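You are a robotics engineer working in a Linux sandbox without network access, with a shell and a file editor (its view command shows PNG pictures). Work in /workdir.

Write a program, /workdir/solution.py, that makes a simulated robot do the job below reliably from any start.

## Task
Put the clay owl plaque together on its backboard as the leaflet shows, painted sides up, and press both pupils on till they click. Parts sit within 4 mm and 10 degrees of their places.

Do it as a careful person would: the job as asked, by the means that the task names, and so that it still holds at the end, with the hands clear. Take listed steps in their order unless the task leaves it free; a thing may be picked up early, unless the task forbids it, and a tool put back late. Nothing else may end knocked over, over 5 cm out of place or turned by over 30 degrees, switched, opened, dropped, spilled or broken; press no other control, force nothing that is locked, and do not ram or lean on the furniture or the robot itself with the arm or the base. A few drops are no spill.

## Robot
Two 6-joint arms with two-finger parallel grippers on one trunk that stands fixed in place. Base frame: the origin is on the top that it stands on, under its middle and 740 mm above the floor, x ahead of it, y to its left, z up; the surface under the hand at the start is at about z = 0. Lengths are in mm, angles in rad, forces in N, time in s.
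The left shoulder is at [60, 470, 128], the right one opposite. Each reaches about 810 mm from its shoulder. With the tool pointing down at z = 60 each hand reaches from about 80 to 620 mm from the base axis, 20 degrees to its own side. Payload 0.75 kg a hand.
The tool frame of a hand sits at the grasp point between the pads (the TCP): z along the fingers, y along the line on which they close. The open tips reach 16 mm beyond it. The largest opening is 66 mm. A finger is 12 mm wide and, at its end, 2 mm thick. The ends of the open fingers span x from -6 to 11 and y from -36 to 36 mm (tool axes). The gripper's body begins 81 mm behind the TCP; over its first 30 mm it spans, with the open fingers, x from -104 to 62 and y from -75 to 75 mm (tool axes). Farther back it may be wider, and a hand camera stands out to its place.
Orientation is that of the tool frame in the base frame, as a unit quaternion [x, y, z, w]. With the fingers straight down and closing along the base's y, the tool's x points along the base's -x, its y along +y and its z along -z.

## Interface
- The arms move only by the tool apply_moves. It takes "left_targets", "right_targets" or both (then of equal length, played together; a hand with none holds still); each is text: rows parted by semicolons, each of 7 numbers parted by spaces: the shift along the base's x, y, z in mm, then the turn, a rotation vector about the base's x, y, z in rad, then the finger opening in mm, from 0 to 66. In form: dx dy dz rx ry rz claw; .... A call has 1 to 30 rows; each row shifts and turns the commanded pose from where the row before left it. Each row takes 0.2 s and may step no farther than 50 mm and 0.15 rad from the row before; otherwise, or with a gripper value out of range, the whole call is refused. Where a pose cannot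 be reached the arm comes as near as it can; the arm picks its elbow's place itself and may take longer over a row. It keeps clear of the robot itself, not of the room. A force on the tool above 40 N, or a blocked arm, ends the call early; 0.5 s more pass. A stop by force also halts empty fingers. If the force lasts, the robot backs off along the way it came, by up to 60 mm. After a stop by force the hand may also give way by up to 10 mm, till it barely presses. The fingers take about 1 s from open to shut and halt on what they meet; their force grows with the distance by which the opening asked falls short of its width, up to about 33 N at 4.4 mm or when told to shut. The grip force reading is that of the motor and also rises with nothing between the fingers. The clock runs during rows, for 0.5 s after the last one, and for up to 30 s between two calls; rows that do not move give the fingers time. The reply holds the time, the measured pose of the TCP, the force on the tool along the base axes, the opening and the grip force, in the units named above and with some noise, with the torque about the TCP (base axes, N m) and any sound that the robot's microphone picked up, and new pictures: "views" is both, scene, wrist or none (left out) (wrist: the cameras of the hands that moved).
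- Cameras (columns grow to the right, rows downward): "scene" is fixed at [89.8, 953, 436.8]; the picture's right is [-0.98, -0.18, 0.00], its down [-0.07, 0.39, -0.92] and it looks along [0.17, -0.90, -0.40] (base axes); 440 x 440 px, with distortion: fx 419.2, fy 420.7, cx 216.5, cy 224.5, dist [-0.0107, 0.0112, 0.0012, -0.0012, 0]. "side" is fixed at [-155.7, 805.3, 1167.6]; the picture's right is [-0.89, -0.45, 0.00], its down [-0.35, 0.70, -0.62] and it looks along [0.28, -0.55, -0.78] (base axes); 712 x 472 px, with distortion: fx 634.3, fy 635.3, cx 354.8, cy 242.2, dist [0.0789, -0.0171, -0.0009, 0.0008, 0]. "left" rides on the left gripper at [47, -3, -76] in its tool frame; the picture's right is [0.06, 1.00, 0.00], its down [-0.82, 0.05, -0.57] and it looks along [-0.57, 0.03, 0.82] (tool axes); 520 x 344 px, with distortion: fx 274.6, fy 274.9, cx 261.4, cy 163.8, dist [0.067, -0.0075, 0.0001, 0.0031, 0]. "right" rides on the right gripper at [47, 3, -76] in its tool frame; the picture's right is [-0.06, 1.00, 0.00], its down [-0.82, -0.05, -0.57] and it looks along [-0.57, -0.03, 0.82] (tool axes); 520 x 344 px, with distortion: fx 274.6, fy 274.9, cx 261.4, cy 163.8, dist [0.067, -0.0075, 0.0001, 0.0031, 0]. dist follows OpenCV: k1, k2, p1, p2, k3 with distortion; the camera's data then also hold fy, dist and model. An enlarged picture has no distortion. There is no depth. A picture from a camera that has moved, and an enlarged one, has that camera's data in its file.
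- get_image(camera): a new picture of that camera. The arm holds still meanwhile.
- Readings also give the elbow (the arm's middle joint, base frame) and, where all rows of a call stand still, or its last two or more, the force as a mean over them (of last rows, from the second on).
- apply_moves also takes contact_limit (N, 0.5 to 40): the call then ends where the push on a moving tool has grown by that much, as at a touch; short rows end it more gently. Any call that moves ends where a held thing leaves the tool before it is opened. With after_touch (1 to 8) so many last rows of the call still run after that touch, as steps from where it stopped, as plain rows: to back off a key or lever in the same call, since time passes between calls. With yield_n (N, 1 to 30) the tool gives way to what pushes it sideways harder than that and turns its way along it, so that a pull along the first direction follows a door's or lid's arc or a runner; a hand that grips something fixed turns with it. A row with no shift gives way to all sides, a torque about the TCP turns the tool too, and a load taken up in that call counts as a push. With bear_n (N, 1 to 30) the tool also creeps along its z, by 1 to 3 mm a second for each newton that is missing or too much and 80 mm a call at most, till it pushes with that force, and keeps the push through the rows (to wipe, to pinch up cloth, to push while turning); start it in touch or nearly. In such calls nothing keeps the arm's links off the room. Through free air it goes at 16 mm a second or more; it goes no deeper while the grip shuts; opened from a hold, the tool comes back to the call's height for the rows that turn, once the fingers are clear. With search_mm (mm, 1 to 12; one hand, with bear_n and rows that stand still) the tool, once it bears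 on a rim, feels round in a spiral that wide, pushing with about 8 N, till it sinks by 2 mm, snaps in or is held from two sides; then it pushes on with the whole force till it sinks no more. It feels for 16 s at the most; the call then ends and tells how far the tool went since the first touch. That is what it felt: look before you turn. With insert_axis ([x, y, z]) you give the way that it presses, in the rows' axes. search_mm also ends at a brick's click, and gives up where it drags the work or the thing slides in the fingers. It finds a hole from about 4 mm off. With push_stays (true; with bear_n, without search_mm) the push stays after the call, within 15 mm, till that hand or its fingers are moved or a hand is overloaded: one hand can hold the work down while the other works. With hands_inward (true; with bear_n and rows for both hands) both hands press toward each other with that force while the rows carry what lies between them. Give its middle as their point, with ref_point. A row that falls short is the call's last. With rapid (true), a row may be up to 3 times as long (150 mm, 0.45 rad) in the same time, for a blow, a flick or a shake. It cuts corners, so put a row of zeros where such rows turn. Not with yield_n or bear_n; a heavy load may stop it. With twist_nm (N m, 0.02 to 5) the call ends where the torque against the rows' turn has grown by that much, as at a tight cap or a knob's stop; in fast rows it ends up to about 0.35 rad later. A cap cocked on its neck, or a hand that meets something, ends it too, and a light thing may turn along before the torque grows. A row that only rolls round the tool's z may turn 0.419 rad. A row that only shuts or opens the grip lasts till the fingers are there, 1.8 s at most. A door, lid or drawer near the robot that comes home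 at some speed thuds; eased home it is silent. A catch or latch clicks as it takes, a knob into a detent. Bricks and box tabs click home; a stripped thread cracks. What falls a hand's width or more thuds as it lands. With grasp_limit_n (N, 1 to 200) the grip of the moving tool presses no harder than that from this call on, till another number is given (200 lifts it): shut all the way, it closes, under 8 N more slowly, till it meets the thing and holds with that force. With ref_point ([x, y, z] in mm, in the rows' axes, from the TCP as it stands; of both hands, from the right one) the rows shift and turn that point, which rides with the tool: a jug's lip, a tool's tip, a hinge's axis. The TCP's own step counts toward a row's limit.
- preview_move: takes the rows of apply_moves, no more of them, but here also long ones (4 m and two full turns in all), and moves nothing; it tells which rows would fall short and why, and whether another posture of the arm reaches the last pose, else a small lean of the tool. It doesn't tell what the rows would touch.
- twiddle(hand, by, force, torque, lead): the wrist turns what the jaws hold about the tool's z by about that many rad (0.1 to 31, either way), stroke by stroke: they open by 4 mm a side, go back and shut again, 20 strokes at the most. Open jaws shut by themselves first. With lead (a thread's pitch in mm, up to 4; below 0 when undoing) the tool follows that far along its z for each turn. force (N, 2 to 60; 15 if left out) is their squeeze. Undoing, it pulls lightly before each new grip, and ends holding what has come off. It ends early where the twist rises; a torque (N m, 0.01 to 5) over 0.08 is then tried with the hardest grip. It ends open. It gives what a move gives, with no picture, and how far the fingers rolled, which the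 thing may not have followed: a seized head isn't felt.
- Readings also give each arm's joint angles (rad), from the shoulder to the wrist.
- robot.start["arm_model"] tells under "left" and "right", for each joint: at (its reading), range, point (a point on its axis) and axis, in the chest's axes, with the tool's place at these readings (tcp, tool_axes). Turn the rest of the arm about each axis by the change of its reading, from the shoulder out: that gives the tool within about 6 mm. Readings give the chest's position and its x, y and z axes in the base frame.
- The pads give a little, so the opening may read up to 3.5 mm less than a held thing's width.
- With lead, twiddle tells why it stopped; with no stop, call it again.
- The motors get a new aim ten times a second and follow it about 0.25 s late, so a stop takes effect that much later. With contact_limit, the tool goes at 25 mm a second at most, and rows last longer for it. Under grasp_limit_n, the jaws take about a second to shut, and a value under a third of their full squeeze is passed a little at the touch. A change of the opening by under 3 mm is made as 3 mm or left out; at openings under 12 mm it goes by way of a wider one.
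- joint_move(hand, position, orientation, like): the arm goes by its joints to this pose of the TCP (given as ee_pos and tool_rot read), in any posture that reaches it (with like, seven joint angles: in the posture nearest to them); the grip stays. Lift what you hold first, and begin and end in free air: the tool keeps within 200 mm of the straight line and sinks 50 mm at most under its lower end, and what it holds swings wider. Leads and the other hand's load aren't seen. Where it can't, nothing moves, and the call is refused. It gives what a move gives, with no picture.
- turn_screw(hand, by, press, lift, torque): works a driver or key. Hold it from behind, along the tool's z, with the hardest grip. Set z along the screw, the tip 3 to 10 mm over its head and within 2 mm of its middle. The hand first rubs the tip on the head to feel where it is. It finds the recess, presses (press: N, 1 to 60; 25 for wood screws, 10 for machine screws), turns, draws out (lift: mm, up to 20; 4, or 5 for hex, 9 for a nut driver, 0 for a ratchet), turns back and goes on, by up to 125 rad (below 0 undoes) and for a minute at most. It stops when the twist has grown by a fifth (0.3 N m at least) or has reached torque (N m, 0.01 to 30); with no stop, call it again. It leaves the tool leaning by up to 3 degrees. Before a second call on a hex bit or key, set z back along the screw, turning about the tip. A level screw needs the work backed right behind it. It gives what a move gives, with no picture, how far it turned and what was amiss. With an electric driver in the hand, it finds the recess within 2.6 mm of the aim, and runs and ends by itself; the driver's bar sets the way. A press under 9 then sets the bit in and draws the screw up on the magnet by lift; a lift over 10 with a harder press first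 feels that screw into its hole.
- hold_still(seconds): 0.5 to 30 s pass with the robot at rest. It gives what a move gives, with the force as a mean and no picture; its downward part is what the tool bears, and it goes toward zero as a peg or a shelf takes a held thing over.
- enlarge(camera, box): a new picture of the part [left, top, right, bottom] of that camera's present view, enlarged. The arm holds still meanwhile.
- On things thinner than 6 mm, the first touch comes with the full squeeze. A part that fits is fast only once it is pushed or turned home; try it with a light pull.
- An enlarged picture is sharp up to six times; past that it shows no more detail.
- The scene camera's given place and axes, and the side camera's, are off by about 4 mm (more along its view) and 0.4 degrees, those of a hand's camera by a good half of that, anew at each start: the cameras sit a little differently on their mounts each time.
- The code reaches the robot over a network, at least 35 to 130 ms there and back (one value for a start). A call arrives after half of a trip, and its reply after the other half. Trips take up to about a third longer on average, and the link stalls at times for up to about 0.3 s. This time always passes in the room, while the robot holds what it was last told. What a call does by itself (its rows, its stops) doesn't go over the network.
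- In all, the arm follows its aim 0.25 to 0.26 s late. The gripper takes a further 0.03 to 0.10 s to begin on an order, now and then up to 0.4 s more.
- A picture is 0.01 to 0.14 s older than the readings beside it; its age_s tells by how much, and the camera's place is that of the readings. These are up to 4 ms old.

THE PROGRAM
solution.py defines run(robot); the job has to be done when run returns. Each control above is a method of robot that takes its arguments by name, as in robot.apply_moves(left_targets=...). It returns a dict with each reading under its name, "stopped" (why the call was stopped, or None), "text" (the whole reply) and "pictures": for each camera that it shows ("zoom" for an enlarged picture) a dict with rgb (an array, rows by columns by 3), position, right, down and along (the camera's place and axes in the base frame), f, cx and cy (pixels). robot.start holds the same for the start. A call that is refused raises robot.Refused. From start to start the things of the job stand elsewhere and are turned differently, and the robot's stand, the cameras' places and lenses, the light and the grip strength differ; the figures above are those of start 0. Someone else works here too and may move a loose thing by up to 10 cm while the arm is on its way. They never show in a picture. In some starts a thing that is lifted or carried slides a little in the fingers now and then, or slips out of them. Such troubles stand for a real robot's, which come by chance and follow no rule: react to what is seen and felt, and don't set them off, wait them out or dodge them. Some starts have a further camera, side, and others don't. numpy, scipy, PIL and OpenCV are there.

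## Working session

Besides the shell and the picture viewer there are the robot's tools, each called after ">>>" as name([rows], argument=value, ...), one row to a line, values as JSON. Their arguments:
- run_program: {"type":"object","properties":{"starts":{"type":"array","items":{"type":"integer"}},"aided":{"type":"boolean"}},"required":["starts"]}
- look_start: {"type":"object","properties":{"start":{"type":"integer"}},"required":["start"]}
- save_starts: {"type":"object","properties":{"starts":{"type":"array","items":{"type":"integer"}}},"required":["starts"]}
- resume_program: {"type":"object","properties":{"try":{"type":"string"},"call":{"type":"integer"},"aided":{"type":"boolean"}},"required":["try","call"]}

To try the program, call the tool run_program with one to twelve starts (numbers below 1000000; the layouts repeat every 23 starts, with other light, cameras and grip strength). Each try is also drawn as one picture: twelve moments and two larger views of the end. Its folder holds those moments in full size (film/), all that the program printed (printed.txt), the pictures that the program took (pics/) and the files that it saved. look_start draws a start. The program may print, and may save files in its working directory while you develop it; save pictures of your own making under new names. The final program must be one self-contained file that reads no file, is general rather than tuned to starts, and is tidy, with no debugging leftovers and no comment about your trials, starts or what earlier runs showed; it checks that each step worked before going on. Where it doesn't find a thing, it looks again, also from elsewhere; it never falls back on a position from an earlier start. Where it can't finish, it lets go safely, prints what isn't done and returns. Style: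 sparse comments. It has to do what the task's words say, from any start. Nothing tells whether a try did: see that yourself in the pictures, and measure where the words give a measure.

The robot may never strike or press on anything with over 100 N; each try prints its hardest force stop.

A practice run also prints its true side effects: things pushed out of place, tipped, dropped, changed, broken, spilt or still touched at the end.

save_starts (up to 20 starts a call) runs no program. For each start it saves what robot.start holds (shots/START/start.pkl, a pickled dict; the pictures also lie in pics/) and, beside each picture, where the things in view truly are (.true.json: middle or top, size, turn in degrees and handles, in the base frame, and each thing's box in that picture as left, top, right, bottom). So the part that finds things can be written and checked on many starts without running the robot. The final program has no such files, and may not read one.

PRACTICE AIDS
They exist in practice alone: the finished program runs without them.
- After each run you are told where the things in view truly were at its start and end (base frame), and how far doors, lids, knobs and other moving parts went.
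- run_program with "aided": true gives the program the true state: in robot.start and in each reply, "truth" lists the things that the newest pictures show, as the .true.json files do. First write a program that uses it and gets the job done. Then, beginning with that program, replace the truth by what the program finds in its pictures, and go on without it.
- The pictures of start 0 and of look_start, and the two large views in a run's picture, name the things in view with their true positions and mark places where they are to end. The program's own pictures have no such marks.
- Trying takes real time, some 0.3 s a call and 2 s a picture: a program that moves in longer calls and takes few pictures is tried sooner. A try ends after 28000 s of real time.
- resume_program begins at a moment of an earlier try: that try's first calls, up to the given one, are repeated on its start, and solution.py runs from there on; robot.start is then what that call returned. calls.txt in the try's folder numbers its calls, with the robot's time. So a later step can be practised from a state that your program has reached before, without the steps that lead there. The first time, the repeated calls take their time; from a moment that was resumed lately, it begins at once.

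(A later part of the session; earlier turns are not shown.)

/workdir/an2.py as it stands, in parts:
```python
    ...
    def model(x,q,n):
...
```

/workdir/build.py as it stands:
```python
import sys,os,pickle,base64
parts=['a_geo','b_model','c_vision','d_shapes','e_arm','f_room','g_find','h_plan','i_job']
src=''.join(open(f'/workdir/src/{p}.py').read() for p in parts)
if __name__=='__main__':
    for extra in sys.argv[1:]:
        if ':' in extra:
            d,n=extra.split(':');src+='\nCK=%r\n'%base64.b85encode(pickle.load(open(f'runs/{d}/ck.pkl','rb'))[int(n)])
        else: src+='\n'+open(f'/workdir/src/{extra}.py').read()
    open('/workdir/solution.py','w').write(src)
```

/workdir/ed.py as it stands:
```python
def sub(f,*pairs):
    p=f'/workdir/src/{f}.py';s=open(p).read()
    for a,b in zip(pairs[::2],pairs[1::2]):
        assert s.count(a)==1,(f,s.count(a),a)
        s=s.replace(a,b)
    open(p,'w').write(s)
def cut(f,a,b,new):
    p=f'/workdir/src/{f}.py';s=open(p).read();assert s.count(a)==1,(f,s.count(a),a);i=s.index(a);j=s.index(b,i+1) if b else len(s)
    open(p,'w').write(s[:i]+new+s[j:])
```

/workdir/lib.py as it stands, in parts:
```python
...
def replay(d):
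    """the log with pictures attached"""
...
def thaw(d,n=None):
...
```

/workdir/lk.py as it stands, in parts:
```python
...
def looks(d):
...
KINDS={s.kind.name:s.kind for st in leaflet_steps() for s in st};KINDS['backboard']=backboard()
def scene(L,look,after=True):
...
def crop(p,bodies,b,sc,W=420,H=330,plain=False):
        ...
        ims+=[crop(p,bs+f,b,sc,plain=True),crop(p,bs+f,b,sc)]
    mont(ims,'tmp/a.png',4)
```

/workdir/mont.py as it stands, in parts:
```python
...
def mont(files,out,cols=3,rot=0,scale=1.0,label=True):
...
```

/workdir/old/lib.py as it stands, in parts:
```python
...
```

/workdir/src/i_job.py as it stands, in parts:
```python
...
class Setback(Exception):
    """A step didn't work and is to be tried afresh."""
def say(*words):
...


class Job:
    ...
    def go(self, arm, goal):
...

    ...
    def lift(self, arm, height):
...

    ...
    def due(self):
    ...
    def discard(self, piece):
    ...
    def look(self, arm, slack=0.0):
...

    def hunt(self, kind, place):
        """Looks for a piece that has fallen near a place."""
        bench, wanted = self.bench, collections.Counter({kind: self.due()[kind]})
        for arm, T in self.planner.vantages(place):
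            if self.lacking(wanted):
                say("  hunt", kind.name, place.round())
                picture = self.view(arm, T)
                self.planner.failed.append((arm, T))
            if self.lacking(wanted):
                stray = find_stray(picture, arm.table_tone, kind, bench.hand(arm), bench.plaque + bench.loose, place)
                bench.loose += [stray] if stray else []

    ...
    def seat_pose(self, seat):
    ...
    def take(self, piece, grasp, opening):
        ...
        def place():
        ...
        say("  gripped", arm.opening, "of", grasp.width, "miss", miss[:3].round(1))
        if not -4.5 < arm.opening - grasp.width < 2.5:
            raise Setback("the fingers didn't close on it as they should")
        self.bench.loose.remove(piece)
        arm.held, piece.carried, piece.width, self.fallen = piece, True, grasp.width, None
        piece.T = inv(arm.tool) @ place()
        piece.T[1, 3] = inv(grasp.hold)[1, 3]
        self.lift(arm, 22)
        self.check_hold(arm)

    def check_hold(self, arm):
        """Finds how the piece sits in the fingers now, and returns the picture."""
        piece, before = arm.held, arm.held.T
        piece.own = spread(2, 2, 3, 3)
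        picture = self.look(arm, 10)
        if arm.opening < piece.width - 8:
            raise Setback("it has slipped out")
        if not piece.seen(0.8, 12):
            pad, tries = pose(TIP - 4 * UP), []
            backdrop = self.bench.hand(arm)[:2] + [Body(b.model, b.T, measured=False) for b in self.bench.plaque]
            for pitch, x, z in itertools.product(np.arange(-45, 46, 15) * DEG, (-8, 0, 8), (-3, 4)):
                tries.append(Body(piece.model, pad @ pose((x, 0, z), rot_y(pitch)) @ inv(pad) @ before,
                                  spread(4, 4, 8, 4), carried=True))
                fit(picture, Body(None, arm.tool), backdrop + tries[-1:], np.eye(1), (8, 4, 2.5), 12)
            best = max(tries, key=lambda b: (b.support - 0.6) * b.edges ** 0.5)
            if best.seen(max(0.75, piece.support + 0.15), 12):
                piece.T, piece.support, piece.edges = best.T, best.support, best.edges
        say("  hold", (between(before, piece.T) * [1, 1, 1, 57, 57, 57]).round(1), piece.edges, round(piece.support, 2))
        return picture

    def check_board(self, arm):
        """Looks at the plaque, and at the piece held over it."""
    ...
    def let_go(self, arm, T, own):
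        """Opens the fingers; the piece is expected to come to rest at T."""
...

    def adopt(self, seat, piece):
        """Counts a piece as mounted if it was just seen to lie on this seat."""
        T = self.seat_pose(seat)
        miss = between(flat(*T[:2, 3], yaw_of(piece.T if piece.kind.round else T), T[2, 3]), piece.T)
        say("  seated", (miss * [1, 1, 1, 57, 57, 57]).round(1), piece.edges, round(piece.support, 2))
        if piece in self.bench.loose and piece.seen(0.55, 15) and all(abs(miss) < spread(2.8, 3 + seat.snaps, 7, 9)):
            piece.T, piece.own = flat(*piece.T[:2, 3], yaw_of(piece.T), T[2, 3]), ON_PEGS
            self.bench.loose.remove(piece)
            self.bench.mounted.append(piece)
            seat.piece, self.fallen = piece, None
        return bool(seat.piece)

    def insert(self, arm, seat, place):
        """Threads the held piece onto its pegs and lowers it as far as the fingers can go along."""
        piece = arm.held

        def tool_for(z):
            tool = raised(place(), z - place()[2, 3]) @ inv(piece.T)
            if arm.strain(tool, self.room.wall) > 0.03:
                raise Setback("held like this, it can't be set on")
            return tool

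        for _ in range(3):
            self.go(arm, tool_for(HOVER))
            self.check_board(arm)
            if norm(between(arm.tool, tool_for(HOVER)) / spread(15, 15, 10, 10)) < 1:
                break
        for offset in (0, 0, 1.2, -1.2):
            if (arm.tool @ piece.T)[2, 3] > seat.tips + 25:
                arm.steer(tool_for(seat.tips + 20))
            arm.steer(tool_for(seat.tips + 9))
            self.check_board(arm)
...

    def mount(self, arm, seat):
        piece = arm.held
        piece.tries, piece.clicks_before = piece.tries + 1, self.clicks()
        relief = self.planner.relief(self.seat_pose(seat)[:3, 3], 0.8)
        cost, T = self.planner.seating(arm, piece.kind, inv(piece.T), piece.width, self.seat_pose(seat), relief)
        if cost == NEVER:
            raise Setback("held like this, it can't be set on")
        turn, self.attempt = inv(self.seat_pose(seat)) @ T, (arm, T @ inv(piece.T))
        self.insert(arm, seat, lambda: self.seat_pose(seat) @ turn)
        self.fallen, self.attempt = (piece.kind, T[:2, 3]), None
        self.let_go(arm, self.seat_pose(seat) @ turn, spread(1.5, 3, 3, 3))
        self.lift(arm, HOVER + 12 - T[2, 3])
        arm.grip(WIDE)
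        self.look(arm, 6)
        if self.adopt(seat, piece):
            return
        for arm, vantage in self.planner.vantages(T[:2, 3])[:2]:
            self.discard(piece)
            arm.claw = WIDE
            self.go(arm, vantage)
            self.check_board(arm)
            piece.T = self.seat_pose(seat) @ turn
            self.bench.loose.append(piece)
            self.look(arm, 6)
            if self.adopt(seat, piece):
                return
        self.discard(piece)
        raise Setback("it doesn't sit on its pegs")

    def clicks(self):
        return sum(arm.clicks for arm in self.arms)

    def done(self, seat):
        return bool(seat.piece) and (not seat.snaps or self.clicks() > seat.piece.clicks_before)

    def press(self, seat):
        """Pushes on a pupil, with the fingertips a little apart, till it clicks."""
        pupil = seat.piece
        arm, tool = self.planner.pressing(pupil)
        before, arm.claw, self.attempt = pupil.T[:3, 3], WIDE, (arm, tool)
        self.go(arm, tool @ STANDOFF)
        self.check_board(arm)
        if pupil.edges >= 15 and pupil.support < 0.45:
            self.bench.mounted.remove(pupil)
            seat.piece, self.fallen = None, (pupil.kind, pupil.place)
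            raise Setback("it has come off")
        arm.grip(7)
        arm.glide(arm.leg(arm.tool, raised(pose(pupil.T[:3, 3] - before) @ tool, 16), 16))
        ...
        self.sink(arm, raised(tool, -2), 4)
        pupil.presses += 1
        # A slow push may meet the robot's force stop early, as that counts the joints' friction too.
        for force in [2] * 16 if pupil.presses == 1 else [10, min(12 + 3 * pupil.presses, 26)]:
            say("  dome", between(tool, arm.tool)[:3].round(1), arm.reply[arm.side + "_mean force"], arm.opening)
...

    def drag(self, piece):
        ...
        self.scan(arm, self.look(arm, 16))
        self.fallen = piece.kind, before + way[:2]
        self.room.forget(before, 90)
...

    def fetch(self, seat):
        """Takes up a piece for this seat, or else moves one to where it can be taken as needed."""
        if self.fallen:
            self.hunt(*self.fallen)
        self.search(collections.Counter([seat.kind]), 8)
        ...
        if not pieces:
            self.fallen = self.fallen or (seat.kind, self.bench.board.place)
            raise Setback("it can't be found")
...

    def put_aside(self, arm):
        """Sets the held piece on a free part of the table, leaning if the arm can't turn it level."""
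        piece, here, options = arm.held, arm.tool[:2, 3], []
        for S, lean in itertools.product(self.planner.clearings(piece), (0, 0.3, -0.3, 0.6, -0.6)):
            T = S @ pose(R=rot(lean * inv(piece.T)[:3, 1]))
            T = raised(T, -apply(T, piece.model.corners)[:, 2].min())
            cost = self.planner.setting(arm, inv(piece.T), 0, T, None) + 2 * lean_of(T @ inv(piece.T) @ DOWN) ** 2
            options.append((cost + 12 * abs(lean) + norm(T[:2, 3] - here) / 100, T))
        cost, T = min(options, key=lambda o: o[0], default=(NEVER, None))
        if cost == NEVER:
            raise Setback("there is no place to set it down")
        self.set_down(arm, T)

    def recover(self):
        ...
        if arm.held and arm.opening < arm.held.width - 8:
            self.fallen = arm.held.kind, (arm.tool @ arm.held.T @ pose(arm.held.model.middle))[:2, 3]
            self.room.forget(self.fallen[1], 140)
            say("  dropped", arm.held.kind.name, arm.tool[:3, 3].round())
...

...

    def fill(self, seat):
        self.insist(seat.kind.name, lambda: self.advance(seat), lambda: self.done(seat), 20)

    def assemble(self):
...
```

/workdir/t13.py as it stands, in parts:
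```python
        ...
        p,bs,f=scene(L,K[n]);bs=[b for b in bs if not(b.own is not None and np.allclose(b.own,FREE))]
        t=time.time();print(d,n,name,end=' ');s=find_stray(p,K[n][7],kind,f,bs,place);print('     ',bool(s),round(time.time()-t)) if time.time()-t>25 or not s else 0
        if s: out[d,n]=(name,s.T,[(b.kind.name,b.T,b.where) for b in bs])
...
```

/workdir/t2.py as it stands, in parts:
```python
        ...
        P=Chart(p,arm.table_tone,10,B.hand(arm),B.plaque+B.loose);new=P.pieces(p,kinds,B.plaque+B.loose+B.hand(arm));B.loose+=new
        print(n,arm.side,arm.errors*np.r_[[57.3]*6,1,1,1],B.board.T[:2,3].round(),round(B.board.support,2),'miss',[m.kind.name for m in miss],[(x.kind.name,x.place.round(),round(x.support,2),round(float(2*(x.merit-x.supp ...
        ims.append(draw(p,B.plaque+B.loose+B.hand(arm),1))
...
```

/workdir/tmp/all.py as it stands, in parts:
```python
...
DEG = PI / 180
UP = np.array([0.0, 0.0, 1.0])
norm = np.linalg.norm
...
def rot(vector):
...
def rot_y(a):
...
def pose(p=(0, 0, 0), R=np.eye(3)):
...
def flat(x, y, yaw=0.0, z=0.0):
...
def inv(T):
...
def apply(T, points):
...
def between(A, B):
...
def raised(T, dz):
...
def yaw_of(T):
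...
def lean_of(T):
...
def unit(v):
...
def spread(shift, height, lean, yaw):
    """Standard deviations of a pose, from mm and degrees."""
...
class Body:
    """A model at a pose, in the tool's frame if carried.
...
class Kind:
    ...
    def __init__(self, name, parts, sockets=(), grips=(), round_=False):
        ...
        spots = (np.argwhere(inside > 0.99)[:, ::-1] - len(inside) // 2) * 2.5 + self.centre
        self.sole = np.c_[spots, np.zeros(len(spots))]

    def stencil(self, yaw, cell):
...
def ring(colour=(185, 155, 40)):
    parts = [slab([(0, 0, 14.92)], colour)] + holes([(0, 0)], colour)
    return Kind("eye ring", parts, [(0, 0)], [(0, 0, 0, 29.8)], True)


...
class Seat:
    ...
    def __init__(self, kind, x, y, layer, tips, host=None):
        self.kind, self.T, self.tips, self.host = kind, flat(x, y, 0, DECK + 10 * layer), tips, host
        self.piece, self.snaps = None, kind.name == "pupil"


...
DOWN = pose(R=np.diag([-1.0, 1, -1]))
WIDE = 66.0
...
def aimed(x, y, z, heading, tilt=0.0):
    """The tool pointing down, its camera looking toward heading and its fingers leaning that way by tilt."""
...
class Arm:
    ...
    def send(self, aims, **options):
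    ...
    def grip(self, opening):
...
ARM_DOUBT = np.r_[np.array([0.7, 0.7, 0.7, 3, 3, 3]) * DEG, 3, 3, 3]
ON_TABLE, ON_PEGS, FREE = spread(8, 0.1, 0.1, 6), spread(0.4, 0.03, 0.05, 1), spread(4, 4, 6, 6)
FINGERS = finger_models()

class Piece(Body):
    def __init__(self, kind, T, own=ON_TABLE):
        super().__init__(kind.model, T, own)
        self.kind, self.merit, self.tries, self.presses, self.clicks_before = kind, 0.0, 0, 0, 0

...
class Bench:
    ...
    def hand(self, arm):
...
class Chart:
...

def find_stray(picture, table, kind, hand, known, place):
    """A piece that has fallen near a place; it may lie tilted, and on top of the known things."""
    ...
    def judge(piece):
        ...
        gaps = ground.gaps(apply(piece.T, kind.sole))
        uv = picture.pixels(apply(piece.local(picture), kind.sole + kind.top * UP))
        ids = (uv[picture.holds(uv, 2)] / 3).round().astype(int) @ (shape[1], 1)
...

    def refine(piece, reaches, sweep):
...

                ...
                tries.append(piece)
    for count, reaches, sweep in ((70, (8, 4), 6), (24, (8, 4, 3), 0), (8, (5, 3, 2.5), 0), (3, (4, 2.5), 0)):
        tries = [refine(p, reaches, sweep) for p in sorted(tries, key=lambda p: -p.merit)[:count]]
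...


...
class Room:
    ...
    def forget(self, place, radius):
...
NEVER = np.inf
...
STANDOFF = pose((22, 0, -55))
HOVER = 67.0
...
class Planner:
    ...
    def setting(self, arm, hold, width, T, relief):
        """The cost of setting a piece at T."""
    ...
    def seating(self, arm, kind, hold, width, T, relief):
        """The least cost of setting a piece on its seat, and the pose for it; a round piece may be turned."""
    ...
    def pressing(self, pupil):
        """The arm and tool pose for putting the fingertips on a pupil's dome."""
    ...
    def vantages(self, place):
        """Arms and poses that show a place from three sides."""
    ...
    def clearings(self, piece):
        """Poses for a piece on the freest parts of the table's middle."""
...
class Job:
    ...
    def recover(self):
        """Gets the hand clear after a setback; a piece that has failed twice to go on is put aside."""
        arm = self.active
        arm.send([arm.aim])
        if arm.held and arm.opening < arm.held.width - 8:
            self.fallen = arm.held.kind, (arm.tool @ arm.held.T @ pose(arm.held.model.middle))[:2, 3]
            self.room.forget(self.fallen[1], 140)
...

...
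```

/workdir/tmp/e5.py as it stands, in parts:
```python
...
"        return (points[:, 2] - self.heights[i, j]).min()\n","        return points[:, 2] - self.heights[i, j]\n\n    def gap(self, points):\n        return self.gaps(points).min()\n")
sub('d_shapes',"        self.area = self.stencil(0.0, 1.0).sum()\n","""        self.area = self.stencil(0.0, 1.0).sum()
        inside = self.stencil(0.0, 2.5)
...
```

```bash
cd /workdir && cat > t14.py <<'E'
from lk import *
ims=[]
for d,ns in (('022_start3',(668,671)),('022_start9',(639,643))):
  L=replay('runs/'+d);K=looks('runs/'+d)
  for n in ns:
    p,bs,f=scene(L,K[n]);b=[b for b in bs if b.kind.name=='pupil' and b.T[2,3]>30][0]
    print(d,n,[(x.kind.name,(inv(bs[0].T)@x.T)[:3,3].round(1),x.edges,round(x.support,2)) for x in bs if x.kind.name in('pupil','eye ring','face') and x.T[2,3]>20])
    ims.append(crop(p,bs+f,b,3))
mont(ims,'tmp/a.png',4)
E
python3 t14.py
```

```text
022_start3 668 [('face', array([-0.1, 79. , 24. ]), 97, 0.97), ('eye ring', array([23.8, 78.8, 34. ]), 103, 0.72), ('eye ring', array([-23.6,  79.6,  34. ]), 74, 0.95), ('pupil', array([23.3, 79.3, 45.8]), 66, 0.98)]
022_start3 671 [('face', array([ 0.3, 78.8, 24. ]), 149, 0.95), ('eye ring', array([24.2, 78.4, 34. ]), 64, 0.78), ('eye ring', array([-23.8,  79.7,  34. ]), 95, 0.92), ('pupil', array([23.3, 79.3, 44. ]), 66, 0.11)]
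022_start9 639 [('face', array([ 0.6, 79.5, 24.1]), 176, 1.0), ('eye ring', array([23.9, 79.7, 34. ]), 80, 1.0), ('eye ring', array([-23.3,  78.9,  34. ]), 97, 1.0), ('pupil', array([24.4, 78.8, 45.7]), 53, 1.0)]
022_start9 643 [('face', array([ 0.7, 79.7, 24.1]), 179, 0.94), ('eye ring', array([23.8, 79.7, 34. ]), 62, 0.89), ('eye ring', array([-23.3,  79. ,  34. ]), 106, 0.93), ('pupil', array([24.4, 78.8, 44. ]), 37, 0.43)]
```

View /workdir/tmp/a.png

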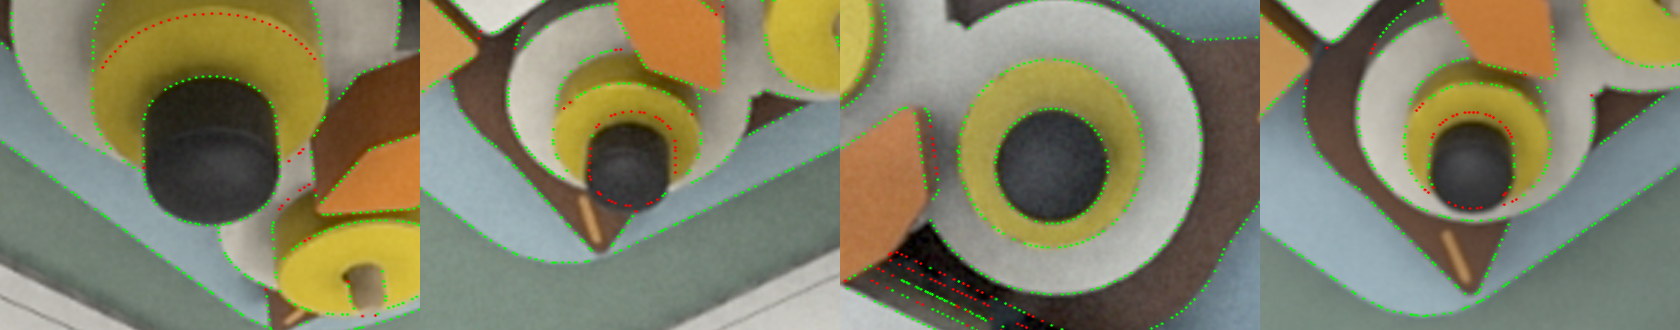

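```bash
cd /workdir && cat > t14.py <<'E'
from lk import *
ims=[]
for d,n,name in (('022_start3',358,'foot'),('022_start8',354,'foot'),('022_start9',540,'beak'),('022_start1',562,'beak')):
    L=replay('runs/'+d);K=looks('runs/'+d)
    p,bs,f=scene(L,K[n]);b=[b for b in bs if b.kind.name==name and (b.where=='held' or b.where=='loose' and b.T[2,3]>15)][0]
    ims+=[crop(p,bs+f,b,3,plain=True),crop(p,bs+f,b,3)]
mont(ims,'tmp/a.png',4)
for d,n in (('022_start3',1051),):
    K=looks('runs/'+d);J=thaw('runs/'+d);h=[x for x in K[n][5] if x[3]=='held'][0];print(h[1].round(2),K[n][1])
    p=Piece(KINDS['pupil'],h[1]);print(len(list(J.planner.clearings(p))))
E
python3 t14.py;  grep -m12 -E 'SETBACK|Traceback' runs/022_start9/say.txt; awk '$1>=643' runs/022_start9/say.txt | grep -E 'hold|sunk|SETB|grip' | cut -c1-120 | head -24
```

```text
[[-0.2 -0.9  0.4  5.7]
 [-1.   0.2 -0.  -1. ]
 [-0.1 -0.4 -0.9 15.3]
 [ 0.   0.   0.   1. ]] left
144
643   SETBACK it has come off
695   SETBACK held like this, it can't be set on
771   SETBACK held like this, it can't be set on
773   SETBACK there is no place to set it down
775   SETBACK there is no place to set it down
777   SETBACK there is no place to set it down
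779   SETBACK there is no place to set it down
781   SETBACK there is no place to set it down
783   SETBACK there is no place to set it down
785   SETBACK there is no place to set it down
787   SETBACK there is no place to set it down
789   SETBACK there is no place to set it down
643   SETBACK it has come off
665   gripped 15.6 of 17 miss [1.4 0.1 1. ]
667   hold [-0.4 -0.1  0.3  0.5 -0.6  0.2] 40 1.0
670   hold [  5.1   0.3 -10.5 -15.  -13.   -0.9] 39 0.92
672   hold [-6.3  1.1  9.2  1.6 -1.2  0.3] 38 0.76
674   hold [-0.  -0.1  0.1  0.3  0.1  0.2] 38 0.74
693   sunk False drop 1.8 [ 1.  -0.3 12.2  0.3 -0.3 -0.1] 25.1
694   hold [  0.    0.1  -1.7  -3.6 -10.6  -0.7] 38 0.92
695   SETBACK held like this, it can't be set on
700   hold [ 0.8 -0.3  1.9  3.3 15.   1.2] 35 0.8
702   hold [ 0.2 -0.  -0.1  1.   1.3  0.2] 36 0.75
704   hold [ 0.5 -0.2 -0.4  2.5  2.2  1. ] 33 1.0
723   sunk False drop 2.1 [ 0.6  0.3 12.1  0.3 -0.5  0.4] 17.69
724   hold [ 0.2 -0.3 -0.6  1.8  0.4  0.6] 37 0.97
727   hold [ 0.1  0.  -0.2  0.3  0.1  0. ] 34 0.68
748   hold [-0.  -0.   0.   0.2 -0.1  0.1] 34 0.76
767   sunk False drop 2.5 [ 0.2 -0.4 12.4  0.3 -0.4 -0.1] 19.67
768   hold [ 0.1 -0.  -0.4  0.4  0.3  0.2] 38 1.0
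771   hold [ 1.9  1.   0.2 -8.  15.4 -1.6] 33 1.0
771   SETBACK held like this, it can't be set on
773   SETBACK there is no place to set it down
775   SETBACK there is no place to set it down
777   SETBACK there is no place to set it down
779   SETBACK there is no place to set it down
```

View /workdir/tmp/a.png

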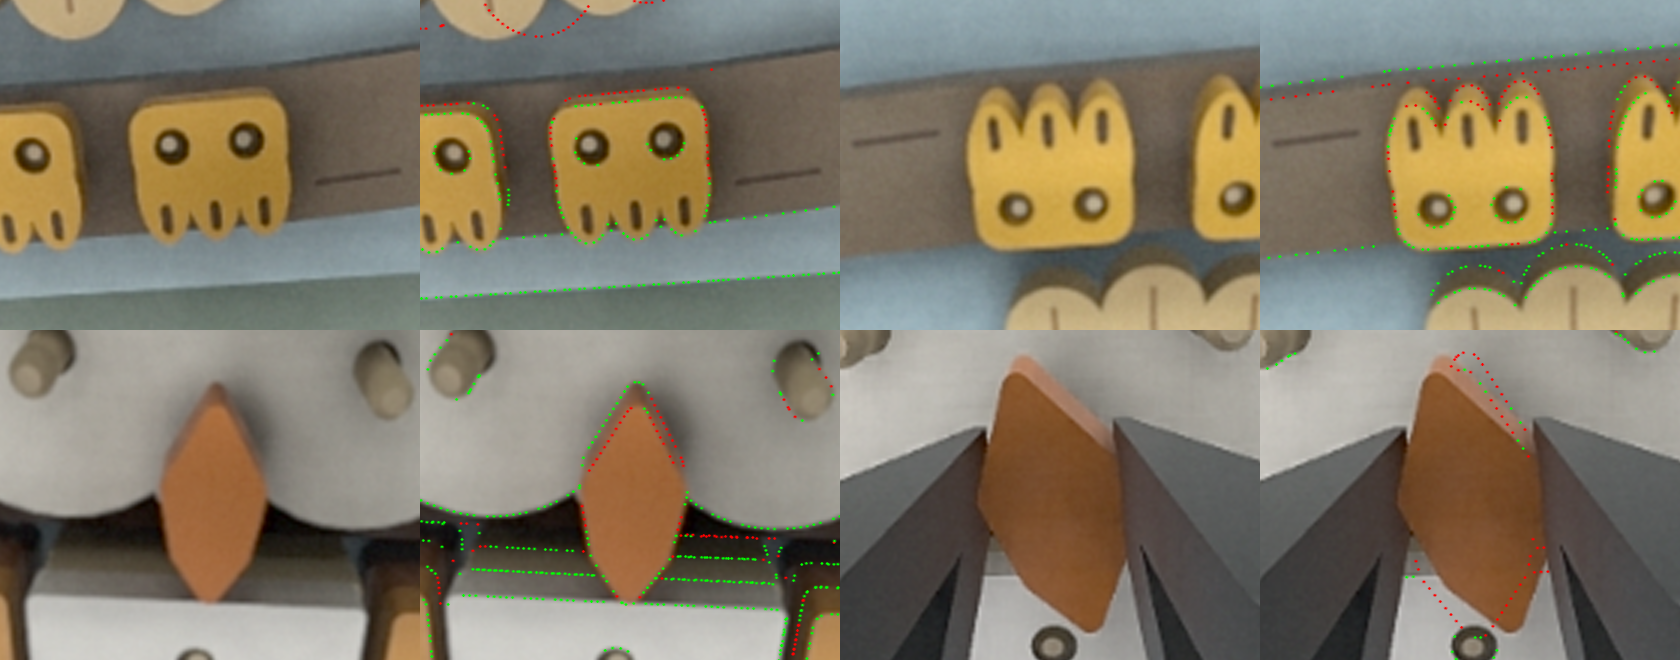

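```bash
cd /workdir && cat > tmp/e1.py <<'E'
from ed import *
sub('d_shapes','''        self.sole = np.c_[spots, np.zeros(len(spots))]
''','''        self.sole = np.array([(*p, 0) for p in spots if all(norm(p - socket) > 4.5 for socket in sockets)])
''','self.piece, self.snaps = None, kind.name == "pupil"','self.piece, self.snaps, self.clicks_before, self.presses = None, kind.name == "pupil", np.inf, 0')
sub('f_room','self.kind, self.merit, self.tries, self.presses, self.clicks_before = kind, 0.0, 0, 0, 0','self.kind, self.merit, self.tries = kind, 0.0, 0')
sub('g_find','kind.sole + kind.top * UP','kind.sole + 9 * UP',
'def find_stray(picture, table, kind, hand, known, place):','def find_stray(picture, table, kind, hand, known, place, seat):',
'''    for count, reaches, sweep in''','''    tries.append(refine(Piece(kind, seat, FREE), (8, 4), 6))
    for count, reaches, sweep in''')
sub('i_job','''    def hunt(self, kind, place):
        """Looks for a piece that has fallen near a place."""
        bench, wanted = self.bench, collections.Counter({kind: self.due()[kind]})
''','''    def hunt(self, seat, place):
        """Looks for a seat's piece that has fallen near a place."""
        bench, kind = self.bench, seat.kind
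        wanted = collections.Counter({kind: self.due()[kind]})
''','''                stray = find_stray(picture, arm.table_tone, kind, bench.hand(arm), bench.plaque + bench.loose, place)
''','''                known = bench.plaque + bench.loose
                stray = find_stray(picture, arm.table_tone, kind, bench.hand(arm), known, place, self.seat_pose(seat))
''','self.hunt(*self.fallen)','self.hunt(seat, self.fallen)','        if self.fallen:\n','        if self.fallen is not None:\n',
'self.fallen = self.fallen or (seat.kind, self.bench.board.place)','self.fallen = self.bench.board.place if self.fallen is None else self.fallen',
'self.fallen = piece.kind, before + way[:2]','self.fallen = before + way[:2]',
'self.fallen = arm.held.kind, (arm.tool','self.fallen = (arm.tool','self.room.forget(self.fallen[1], 140)','self.room.forget(self.fallen, 140)',
'''            for pitch, x, z in itertools.product(np.arange(-45, 46, 15) * DEG, (-8, 0, 8), (-3, 4)):
                tries.append(Body(piece.model, pad @ pose((x, 0, z), rot_y(pitch)) @ inv(pad) @ before,
                                  spread(4, 4, 8, 4), carried=True))
''','''            slips = [pose((x, 0, z), rot_y(pitch * DEG)) for pitch in range(-45, 46, 15) for x in (-8, 0, 8) for z in (-3, 4)]
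            for slip in slips + [flat(0, 0, twist * DEG) for twist in (-22, -11, 11, 22)]:
                tries.append(Body(piece.model, pad @ slip @ inv(pad) @ before, spread(4, 4, 8, 4), carried=True))
''','''                self.check_hold(arm)
                if (arm.tool @ piece.T)[2, 3] < max(level + 1.5, seat.tips - 5):
''','''                self.check_hold(arm)
                if self.clicked(seat) or (arm.tool @ piece.T)[2, 3] < max(level + 1.5, seat.tips - 5):
''','''    def fill(self, seat):
''','''    def fill(self, seat):
        seat.clicks_before = self.clicks()
''')
cut('i_job','    def adopt(self','    def insert','''    def adopt(self, seat, piece):
        """Counts a piece as mounted if it was just seen to lie on this seat, or heard to click onto it."""
        T = self.seat_pose(seat)
        miss = between(flat(*T[:2, 3], yaw_of(piece.T if piece.kind.round else T), T[2, 3]), piece.T)
        say("  seated", (miss * [1, 1, 1, 57, 57, 57]).round(1), piece.edges, round(piece.support, 2))
        seen = piece in self.bench.loose and piece.seen(0.55, 15) and all(abs(miss) < spread(2.8, 3 + seat.snaps, 7, 9))
        if seen or self.clicked(seat):
            piece.T = flat(*piece.T[:2, 3], yaw_of(piece.T), T[2, 3] + seat.snaps * miss[2]) if seen else T
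            piece.own = spread(0.6, 1, 0.05, 1) if seat.snaps else ON_PEGS
            self.bench.loose = [p for p in self.bench.loose if p is not piece]
            self.bench.mounted.append(piece)
            seat.piece, self.fallen = piece, None
        return bool(seat.piece)

    def confirm(self, seat, piece):
        """Looks from other sides whether a piece lies on its seat."""
        self.fallen = self.seat_pose(seat)[:2, 3]
        for arm, vantage in self.planner.vantages(self.fallen)[:2]:
            self.discard(piece)
            arm.claw = WIDE
            self.go(arm, vantage)
            self.check_board(arm)
            piece.T, piece.own = self.seat_pose(seat), NEAR_SEAT
            self.bench.loose.append(piece)
            self.look(arm, 6)
            if self.adopt(seat, piece):
                return
        self.discard(piece)
        raise Setback("it doesn't sit on its pegs")

''')
cut('i_job','    def mount(self','        arm.grip(7)','''    def mount(self, arm, seat):
        piece = arm.held
        piece.tries += 1
        relief = self.planner.relief(self.seat_pose(seat)[:3, 3], 0.8)
        cost, T = self.planner.seating(arm, piece.kind, inv(piece.T), piece.width, self.seat_pose(seat), relief)
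        if cost == NEVER:
            raise Setback("held like this, it can't be set on")
        turn, self.attempt = inv(self.seat_pose(seat)) @ T, (arm, T @ inv(piece.T))
        self.insert(arm, seat, lambda: self.seat_pose(seat) @ turn)
        self.fallen, self.attempt = T[:2, 3], None
        self.let_go(arm, self.seat_pose(seat) @ turn, NEAR_SEAT)
        self.lift(arm, HOVER + 12 - T[2, 3])
        arm.grip(WIDE)
        self.look(arm, 6)
        if not self.adopt(seat, piece):
            self.confirm(seat, piece)

    def clicks(self):
        return sum(arm.clicks for arm in self.arms)

    def clicked(self, seat):
        return seat.snaps and (seat.home or self.clicks() > seat.clicks_before)

    def done(self, seat):
        return bool(seat.piece) and (not seat.snaps or self.clicked(seat))

    def press(self, seat):
        """Pushes on a pupil, with the fingertips a little apart, till it clicks."""
        pupil = seat.piece
        arm, tool = self.planner.pressing(pupil)
        before, arm.claw, self.attempt = pupil.T[:3, 3], WIDE, (arm, tool)
        self.go(arm, tool @ STANDOFF)
        self.check_board(arm)
        if pupil.edges >= 15 and pupil.support < 0.45:
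            self.bench.mounted.remove(pupil)
            seat.piece, self.attempt = None, None
            return self.confirm(seat, pupil)
''')
sub('i_job','return seat.snaps and (seat.home or self.clicks() > seat.clicks_before)','return seat.snaps and self.clicks() > seat.clicks_before',
'pupil.presses += 1','seat.presses += 1','if pupil.presses == 1 else [10, min(12 + 3 * pupil.presses, 26)]','if seat.presses == 1 else [10, min(12 + 3 * seat.presses, 26)]')
cut('i_job','''        """Sets the held piece on a free part''','        cost, T = min(options','''        """Sets the held piece on a free part of the table, leaning if the arm can't turn it level."""
        piece, here, options = arm.held, arm.tool[:2, 3], []
        hold = inv(piece.T)
        upright = unit(np.cross(UP, hold[:3, 2])) * lean_of(hold @ DOWN)
        for S, share in itertools.product(self.planner.clearings(piece), (0, 0.5, 1)):
            T = S @ pose(R=rot(share * upright))
            T = raised(T, -apply(T, piece.model.corners)[:, 2].min())
            cost = self.planner.setting(arm, hold, 0, T, None) + 2 * lean_of(T @ hold @ DOWN) ** 2
            options.append((cost + 12 * lean_of(T) + norm(T[:2, 3] - here) / 100, T))
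''')
sub('f_room','''ON_TABLE, ON_PEGS, FREE = spread(8, 0.1, 0.1, 6), spread(0.4, 0.03, 0.05, 1), spread(4, 4, 6, 6)
''','''ON_TABLE, ON_PEGS = spread(8, 0.1, 0.1, 6), spread(0.4, 0.03, 0.05, 1)
NEAR_SEAT, FREE = spread(1.5, 3, 3, 3), spread(4, 4, 6, 6)
''')
E
PYTHONPATH=. python3 tmp/e1.py && cat > t14.py <<'E'
from lk import *
for h in (aimed(0,0,0,1,0.4),pose(R=rot([.3,.5,.2]))@DOWN):
    u=unit(np.cross(UP,h[:3,2]))*lean_of(h@DOWN);print((rot(u)@h[:3,2]).round(3))
print({k:len(v.sole) for k,v in KINDS.items()})
E
python3 t14.py; grep -n "fallen" src/i_job.py
```

```text
[ 0.  0. -1.]
[-0. -0. -1.]
{'long left wing': 571, 'long right wing': 571, 'long breast piece': 1018, 'branch': 680, 'head': 1145, 'medium left wing': 391, 'medium right wing': 391, 'medium breast piece': 689, 'foot': 51, 'face': 599, 'short left wing': 226, 'short right wing': 226, 'short breast piece': 381, 'beak': 19, 'eye ring': 88, 'pupil': 20, 'backboard': 7975}
19:        self.surveyed, self.board_lost, self.fallen = False, False, None
200:        """Looks for a seat's piece that has fallen near a place."""
255:        arm.held, piece.carried, piece.width, self.fallen = piece, True, grasp.width, None
319:            seat.piece, self.fallen = piece, None
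324:        self.fallen = self.seat_pose(seat)[:2, 3]
325:        for arm, vantage in self.planner.vantages(self.fallen)[:2]:
380:        self.fallen, self.attempt = T[:2, 3], None
448:        self.fallen = before + way[:2]
454:        if self.fallen is not None:
455:            self.hunt(seat, self.fallen)
459:            self.fallen = self.bench.board.place if self.fallen is None else self.fallen
497:            self.fallen = (arm.tool @ arm.held.T @ pose(arm.held.model.middle))[:2, 3]
498:            self.room.forget(self.fallen, 140)
```

```bash
cd /workdir && cat > tmp/e1.py <<'E'
from ed import *
sub('i_job','''        arm = self.active
        arm.send([arm.aim])
''','''        arm = self.active
        self.bench.loose = [p for p in self.bench.loose if p.own is not NEAR_SEAT]
        arm.send([arm.aim])
''')
E
PYTHONPATH=. python3 tmp/e1.py && sed -i 's/s=find_stray(p,K\[n\]\[7\],kind,f,bs,place)/s=find_stray(p,K[n][7],kind,f,bs,place,bs[0].T@next(s.T for st in leaflet_steps() for s in st if s.kind.name==name))/' t13.py && python3 t13.py 2>&1 | sed 's/np.float64//g; s/array//g' | cut -c1-110 && python3 build.py dev
```

```text
021_start1 65 long left wing   stray? (([296.,  20.]), 14, 1, 184, 0.99, 0.0)
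021_start1 67 long left wing   stray? (([296.,  20.]), 14, 4, 165, 0.98, 0.0)
021_start1 303 medium right wing   stray? (([ 350., -121.]), 9, 26, 123, 1.0, 0.0)
021_start1 305 medium right wing   stray? (([ 350., -121.]), 9, 26, 125, 0.99, 0.0)
021_start1 307 medium right wing   stray? (([ 350., -121.]), 9, 26, 134, 1.0, 0.0)
021_start6 261 medium right wing   stray? (([371., -67.]), 14, 0, 132, 0.99, 0.0)
021_start6 264 medium right wing   stray? (([371., -67.]), 15, 1, 88, 0.99, 0.0)
021_start7 257 medium left wing   stray? (([233.,   9.]), 24, 0, 147, 0.97, 0.0)
021_start7 355 medium breast piece   stray? (([250., -57.]), 24, 0, 166, 0.98, 0.0)
021_start7 358 medium breast piece   stray? (([250., -57.]), 24, 0, 167, 0.95, 0.0)
021_start7 493 foot   stray? (([ 206., -136.]), 25, 2, 47, 0.87, 0.0)
021_start7 495 foot   stray? (([ 207., -135.]), 24, 12, 62, 0.92, 0.0)
021_start7 553 face   stray? (([ 339., -115.]), 33, 37, 172, 0.98, 0.0)
021_start7 555 face   stray? (([ 339., -115.]), 33, 37, 170, 1.0, 0.0)
021_start8 61 long left wing   stray? (([261.,  26.]), 14, 0, 166, 0.99, 0.0)
021_start8 124 long right wing   stray? (([ 309., -146.]), 14, 0, 157, 0.99, 0.0)
021_start8 186 long breast piece   stray? (([273.,  -9.]), 24, 0, 221, 0.99, 0.0)
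021_start8 322 medium left wing   stray? (([317.,  51.]), 9, 26, 128, 1.0, 0.0)
021_start8 325 medium left wing   stray? (([317.,  51.]), 8, 26, 137, 1.0, 0.0)
021_start8 383 medium right wing   stray? (([ 333., -175.]), 1, 3, 114, 0.99, 0.0)
021_start8 385 medium right wing   stray? (([ 333., -175.]), 2, 6, 116, 0.98, -1.53)
      False 4
021_start8 387 medium right wing   stray? (([ 330., -173.]), 30, 42, 136, 0.69, 0.0)
      False 5
```

>>> run_program(starts=[3,9,10,11,23,25])

```text
start 3: the program ran to its end; ended at 1362 s after 817 calls; force stops 3, the hardest at 51 N; side effects: none; picture: runs/023_start3/film.png
truly, at the start (base frame, mm): plaque backboard middle [399.0, 44.0, 26.0], turned -95.0 degrees; long breast piece middle [162.0, 78.0, 5.0], turned -93.0 degrees; medium breast piece middle [467.0, 256.0, 5.0], turned -1.0 degrees; short breast piece middle [548.0, -268.0, 5.0], turned -174.0 degrees; long left wing middle [116.0, 210.0, 5.0], turned 164.0 degrees; medium left wing middle [222.0, 404.0, 5.0], turned -174.0 degrees; short left wing middle [236.0, 253.0, 5.0], turned -50.0 degrees; long right wing middle [360.0, -142.0, 5.0], turned -15.0 degrees; medium right wing middle [173.0, -16.0, 5.0], turned 11.0 degrees; short right wing middle [143.0, -300.0, 5.0], turned -73.0 degrees; owl head middle [496.0, 377.0, 5.0], turned -17.0 degrees; owl face middle [462.0, -169.0, 10.0], turned 130.0 degrees; owl beak middle [276.0, -150.0, 7.0], turned -180.0 degrees; eye ring middle [340.0, -266.0, 5.0], turned 94.0 degrees; eye ring middle [338.0, -317.0, 5.0], turned -76.0 degrees; clay branch middle [376.0, 355.0, 10.0], turned -88.0 degrees
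truly, at the end (base frame, mm): plaque backboard middle [400.0, 45.0, 26.0], turned -95.0 degrees; long breast piece middle [380.0, 45.0, 19.0], turned -93.0 degrees; medium breast piece middle [399.0, 45.0, 29.0], turned -95.0 degrees; short breast piece middle [418.0, 43.0, 39.0], turned -95.0 degrees; long left wing middle [395.0, 99.0, 19.0], turned -99.0 degrees; medium left wing middle [409.0, 97.0, 29.0], turned -99.0 degrees; short left wing middle [424.0, 95.0, 39.0], turned -96.0 degrees; long right wing middle [385.0, -8.0, 19.0], turned -92.0 degrees; medium right wing middle [399.0, -8.0, 29.0], turned -94.0 degrees; short right wing middle [414.0, -9.0, 39.0], turned -98.0 degrees; owl head middle [484.0, 37.0, 19.0], turned -96.0 degrees; owl face middle [475.0, 37.0, 34.0], turned -96.0 degrees; owl beak middle [460.0, 39.0, 41.0], turned -96.0 degrees; eye ring middle [475.0, 13.0, 39.0], turned -17.0 degrees; eye ring middle [480.0, 60.0, 39.0], turned -36.0 degrees; clay branch middle [306.0, 54.0, 24.0], turned -95.0 degrees
The owl is put together and both pupils have clicked.

start 9: the program ran to its end; ended at 1221 s after 732 calls; force stops 0; side effects: none; picture: runs/023_start9/film.png
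truly, at the start (base frame, mm): plaque backboard middle [336.0, 45.0, 26.0], turned -88.0 degrees; long breast piece middle [279.0, 205.0, 5.0], turned -88.0 degrees; medium breast piece middle [412.0, 199.0, 5.0], turned -89.0 degrees; short breast piece middle [321.0, -325.0, 5.0], turned -16.0 degrees; long left wing middle [305.0, 429.0, 5.0], turned -165.0 degrees; medium left wing middle [299.0, 301.0, 5.0], turned 54.0 degrees; short left wing middle [115.0, 279.0, 5.0], turned 50.0 degrees; long right wing middle [241.0, -285.0, 5.0], turned -179.0 degrees; medium right wing middle [254.0, -95.0, 5.0], turned -94.0 degrees; short right wing middle [546.0, -301.0, 5.0], turned -42.0 degrees; owl head middle [568.0, 353.0, 5.0], turned 54.0 degrees; owl face middle [373.0, -135.0, 10.0], turned 0.0 degrees; owl beak middle [146.0, -60.0, 7.0], turned 42.0 degrees; eye ring middle [517.0, -423.0, 5.0], turned -95.0 degrees; eye ring middle [114.0, -135.0, 5.0], turned -114.0 degrees; clay branch middle [414.0, 345.0, 10.0], turned -83.0 degrees
truly, at the end (base frame, mm): plaque backboard middle [336.0, 45.0, 26.0], turned -88.0 degrees; long breast piece middle [316.0, 44.0, 19.0], turned -87.0 degrees; medium breast piece middle [336.0, 45.0, 29.0], turned -88.0 degrees; short breast piece middle [355.0, 45.0, 39.0], turned -88.0 degrees; long left wing middle [324.0, 99.0, 19.0], turned -92.0 degrees; medium left wing middle [340.0, 97.0, 29.0], turned -89.0 degrees; short left wing middle [353.0, 98.0, 39.0], turned -86.0 degrees; long right wing middle [328.0, -8.0, 19.0], turned -86.0 degrees; medium right wing middle [342.0, -8.0, 29.0], turned -86.0 degrees; short right wing middle [357.0, -6.0, 39.0], turned -88.0 degrees; owl head middle [421.0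, 47.0, 19.0], turned -88.0 degrees; owl face middle [411.0, 47.0, 34.0], turned -88.0 degrees; owl beak middle [397.0, 46.0, 41.0], turned -88.0 degrees; eye ring middle [414.0, 71.0, 39.0], turned -28.0 degrees; eye ring middle [415.0, 24.0, 39.0], turned -125.0 degrees; clay branch middle [242.0, 42.0, 24.0], turned -88.0 degrees
The owl is put together and both pupils have clicked.

start 10: the program ran to its end; ended at 1172 s after 713 calls; force stops 0; side effects: none; picture: runs/023_start10/film.png
truly, at the start (base frame, mm): plaque backboard middle [345.0, -13.0, 26.0], turned -95.0 degrees; long breast piece middle [53.0, 176.0, 5.0], turned -144.0 degrees; medium breast piece middle [329.0, 156.0, 5.0], turned -91.0 degrees; short breast piece middle [467.0, -486.0, 5.0], turned -6.0 degrees; long left wing middle [122.0, 322.0, 5.0], turned -93.0 degrees; medium left wing middle [182.0, 173.0, 5.0], turned 0.0 degrees; short left wing middle [239.0, 424.0, 5.0], turned 126.0 degrees; long right wing middle [107.0, -210.0, 5.0], turned 90.0 degrees; medium right wing middle [160.0, -358.0, 5.0], turned -95.0 degrees; short right wing middle [309.0, -459.0, 5.0], turned 16.0 degrees; owl head middle [472.0, 304.0, 5.0], turned 95.0 degrees; owl face middle [461.0, -254.0, 10.0], turned -109.0 degrees; owl beak middle [518.0, -154.0, 7.0], turned -158.0 degrees; eye ring middle [302.0, -329.0, 5.0], turned 35.0 degrees; eye ring middle [455.0, -161.0, 5.0], turned 61.0 degrees; clay branch middle [360.0, 346.0, 10.0], turned -76.0 degrees
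truly, at the end (base frame, mm): plaque backboard middle [345.0, -13.0, 26.0], turned -95.0 degrees; long breast piece middle [325.0, -12.0, 19.0], turned -94.0 degrees; medium breast piece middle [344.0, -14.0, 29.0], turned -95.0 degrees; short breast piece middle [363.0, -15.0, 39.0], turned -96.0 degrees; long left wing middle [340.0, 41.0, 19.0], turned -99.0 degrees; medium left wing middle [355.0, 39.0, 29.0], turned -99.0 degrees; short left wing middle [369.0, 37.0, 39.0], turned -96.0 degrees; long right wing middle [330.0, -66.0, 19.0], turned -92.0 degrees; medium right wing middle [345.0, -66.0, 29.0], turned -93.0 degrees; short right wing middle [358.0, -67.0, 39.0], turned -95.0 degrees; owl head middle [430.0, -21.0, 19.0], turned -96.0 degrees; owl face middle [420.0, -21.0, 34.0], turned -94.0 degrees; owl beak middle [405.0, -20.0, 41.0], turned -94.0 degrees; eye ring middle [425.0, 3.0, 39.0], turned 92.0 degrees; eye ring middle [421.0, -45.0, 39.0], turned 133.0 degrees; clay branch middle [251.0, -5.0, 24.0], turned -95.0 degrees
The owl is put together and both pupils have clicked.

start 11: the program ran to its end; ended at 1117 s after 670 calls; force stops 0; side effects: none; picture: runs/023_start11/film.png
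truly, at the start (base frame, mm): plaque backboard middle [307.0, -56.0, 26.0], turned -88.0 degrees; long breast piece middle [278.0, 97.0, 5.0], turned -90.0 degrees; medium breast piece middle [416.0, 98.0, 5.0], turned -86.0 degrees; short breast piece middle [347.0, -237.0, 5.0], turned -87.0 degrees; long left wing middle [116.0, 284.0, 5.0], turned 45.0 degrees; medium left wing middle [138.0, 110.0, 5.0], turned 36.0 degrees; short left wing middle [244.0, 175.0, 5.0], turned -2.0 degrees; long right wing middle [170.0, -232.0, 5.0], turned -120.0 degrees; medium right wing middle [215.0, -447.0, 5.0], turned -178.0 degrees; short right wing middle [198.0, -342.0, 5.0], turned 62.0 degrees; owl head middle [555.0, 296.0, 5.0], turned 173.0 degrees; owl face middle [457.0, -326.0, 10.0], turned -89.0 degrees; owl beak middle [500.0, -239.0, 7.0], turned 2.0 degrees; eye ring middle [402.0, -424.0, 5.0], turned -143.0 degrees; eye ring middle [591.0, -383.0, 5.0], turned 103.0 degrees; clay branch middle [319.0, 251.0, 10.0], turned -176.0 degrees
truly, at the end (base frame, mm): plaque backboard middle [308.0, -56.0, 26.0], turned -88.0 degrees; long breast piece middle [288.0, -57.0, 19.0], turned -87.0 degrees; medium breast piece middle [307.0, -57.0, 29.0], turned -88.0 degrees; short breast piece middle [326.0, -56.0, 39.0], turned -88.0 degrees; long left wing middle [296.0, -3.0, 19.0], turned -90.0 degrees; medium left wing middle [312.0, -3.0, 29.0], turned -91.0 degrees; short left wing middle [325.0, -3.0, 39.0], turned -89.0 degrees; long right wing middle [299.0, -110.0, 19.0], turned -85.0 degrees; medium right wing middle [314.0, -108.0, 29.0], turned -88.0 degrees; short right wing middle [328.0, -108.0, 39.0], turned -88.0 degrees; owl head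 middle [392.0, -53.0, 19.0], turned -88.0 degrees; owl face middle [383.0, -54.0, 34.0], turned -88.0 degrees; owl beak middle [368.0, -55.0, 41.0], turned -89.0 degrees; eye ring middle [387.0, -78.0, 39.0], turned 135.0 degrees; eye ring middle [386.0, -30.0, 39.0], turned 132.0 degrees; clay branch middle [213.0, -59.0, 24.0], turned -88.0 degrees
The owl is put together and both pupils have clicked.

start 23: the program ran to its end; ended at 1441 s after 847 calls; force stops 1, the hardest at 40 N; side effects: none; picture: runs/023_start23/film.png
truly, at the start (base frame, mm): plaque backboard middle [372.0, 52.0, 26.0], turned -90.0 degrees; long breast piece middle [262.0, 199.0, 5.0], turned -94.0 degrees; medium breast piece middle [458.0, 232.0, 5.0], turned -99.0 degrees; short breast piece middle [455.0, -121.0, 5.0], turned 162.0 degrees; long left wing middle [220.0, 446.0, 5.0], turned -95.0 degrees; medium left wing middle [224.0, 303.0, 5.0], turned -42.0 degrees; short left wing middle [55.0, 83.0, 5.0], turned -17.0 degrees; long right wing middle [283.0, -122.0, 5.0], turned -80.0 degrees; medium right wing middle [269.0, -306.0, 5.0], turned -125.0 degrees; short right wing middle [176.0, -344.0, 5.0], turned 36.0 degrees; owl head middle [486.0, 348.0, 5.0], turned -7.0 degrees; owl face middle [519.0, -248.0, 10.0], turned 86.0 degrees; owl beak middle [134.0, -59.0, 7.0], turned -81.0 degrees; eye ring middle [233.0, -229.0, 5.0], turned 101.0 degrees; eye ring middle [136.0, 18.0, 5.0], turned -76.0 degrees; clay branch middle [362.0, 364.0, 10.0], turned -89.0 degrees
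truly, at the end (base frame, mm): plaque backboard middle [376.0, 37.0, 26.0], turned -84.0 degrees; long breast piece middle [357.0, 33.0, 19.0], turned -82.0 degrees; medium breast piece middle [376.0, 36.0, 29.0], turned -84.0 degrees; short breast piece middle [395.0, 38.0, 39.0], turned -85.0 degrees; long left wing middle [362.0, 89.0, 19.0], turned -87.0 degrees; medium left wing middle [377.0, 90.0, 29.0], turned -87.0 degrees; short left wing middle [390.0, 90.0, 39.0], turned -84.0 degrees; long right wing middle [372.0, -18.0, 19.0], turned -81.0 degrees; medium right wing middle [387.0, -15.0, 29.0], turned -81.0 degrees; short right wing middle [401.0, -14.0, 39.0], turned -84.0 degrees; owl head middle [461.0, 45.0, 19.0], turned -84.0 degrees; owl face middle [451.0, 45.0, 34.0], turned -84.0 degrees; owl beak middle [436.0, 43.0, 41.0], turned -88.0 degrees; eye ring middle [453.0, 68.0, 39.0], turned -1.0 degrees; eye ring middle [457.0, 20.0, 39.0], turned 81.0 degrees; clay branch middle [283.0, 28.0, 24.0], turned -84.0 degrees
The owl is put together and both pupils have clicked.

start 25: the program ran to its end; ended at 1176 s after 700 calls; force stops 0; side effects: none; picture: runs/023_start25/film.png
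truly, at the start (base frame, mm): plaque backboard middle [340.0, -53.0, 26.0], turned -89.0 degrees; long breast piece middle [229.0, 133.0, 5.0], turned -89.0 degrees; medium breast piece middle [473.0, 126.0, 5.0], turned 85.0 degrees; short breast piece middle [402.0, -513.0, 5.0], turned -85.0 degrees; long left wing middle [330.0, 435.0, 5.0], turned 120.0 degrees; medium left wing middle [161.0, 252.0, 5.0], turned 122.0 degrees; short left wing middle [359.0, 103.0, 5.0], turned 117.0 degrees; long right wing middle [306.0, -189.0, 5.0], turned -90.0 degrees; medium right wing middle [98.0, -243.0, 5.0], turned 125.0 degrees; short right wing middle [298.0, -384.0, 5.0], turned 149.0 degrees; owl head middle [508.0, 355.0, 5.0], turned -101.0 degrees; owl face middle [465.0, -426.0, 10.0], turned -9.0 degrees; owl beak middle [105.0, -36.0, 7.0], turned -39.0 degrees; eye ring middle [168.0, -337.0, 5.0], turned 74.0 degrees; eye ring middle [430.0, -210.0, 5.0], turned 79.0 degrees; clay branch middle [377.0, 246.0, 10.0], turned -91.0 degrees
truly, at the end (base frame, mm): plaque backboard middle [340.0, -53.0, 26.0], turned -89.0 degrees; long breast piece middle [320.0, -55.0, 19.0], turned -88.0 degrees; medium breast piece middle [339.0, -53.0, 29.0], turned -90.0 degrees; short breast piece middle [358.0, -54.0, 39.0], turned -89.0 degrees; long left wing middle [329.0, 0.0, 19.0], turned -91.0 degrees; medium left wing middle [344.0, -1.0, 29.0], turned -90.0 degrees; short left wing middle [358.0, -1.0, 39.0], turned -90.0 degrees; long right wing middle [331.0, -107.0, 19.0], turned -86.0 degrees; medium right wing middle [345.0, -106.0, 29.0], turned -86.0 degrees; short right wing middle [359.0, -106.0, 39.0], turned -89.0 degrees; owl head middle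 [425.0, -52.0, 19.0], turned -89.0 degrees; owl face middle [415.0, -53.0, 34.0], turned -89.0 degrees; owl beak middle [400.0, -53.0, 41.0], turned -89.0 degrees; eye ring middle [418.0, -28.0, 39.0], turned -92.0 degrees; eye ring middle [419.0, -77.0, 39.0], turned 153.0 degrees; clay branch middle [246.0, -54.0, 24.0], turned -89.0 degrees
The owl is put together and both pupils have clicked.
```

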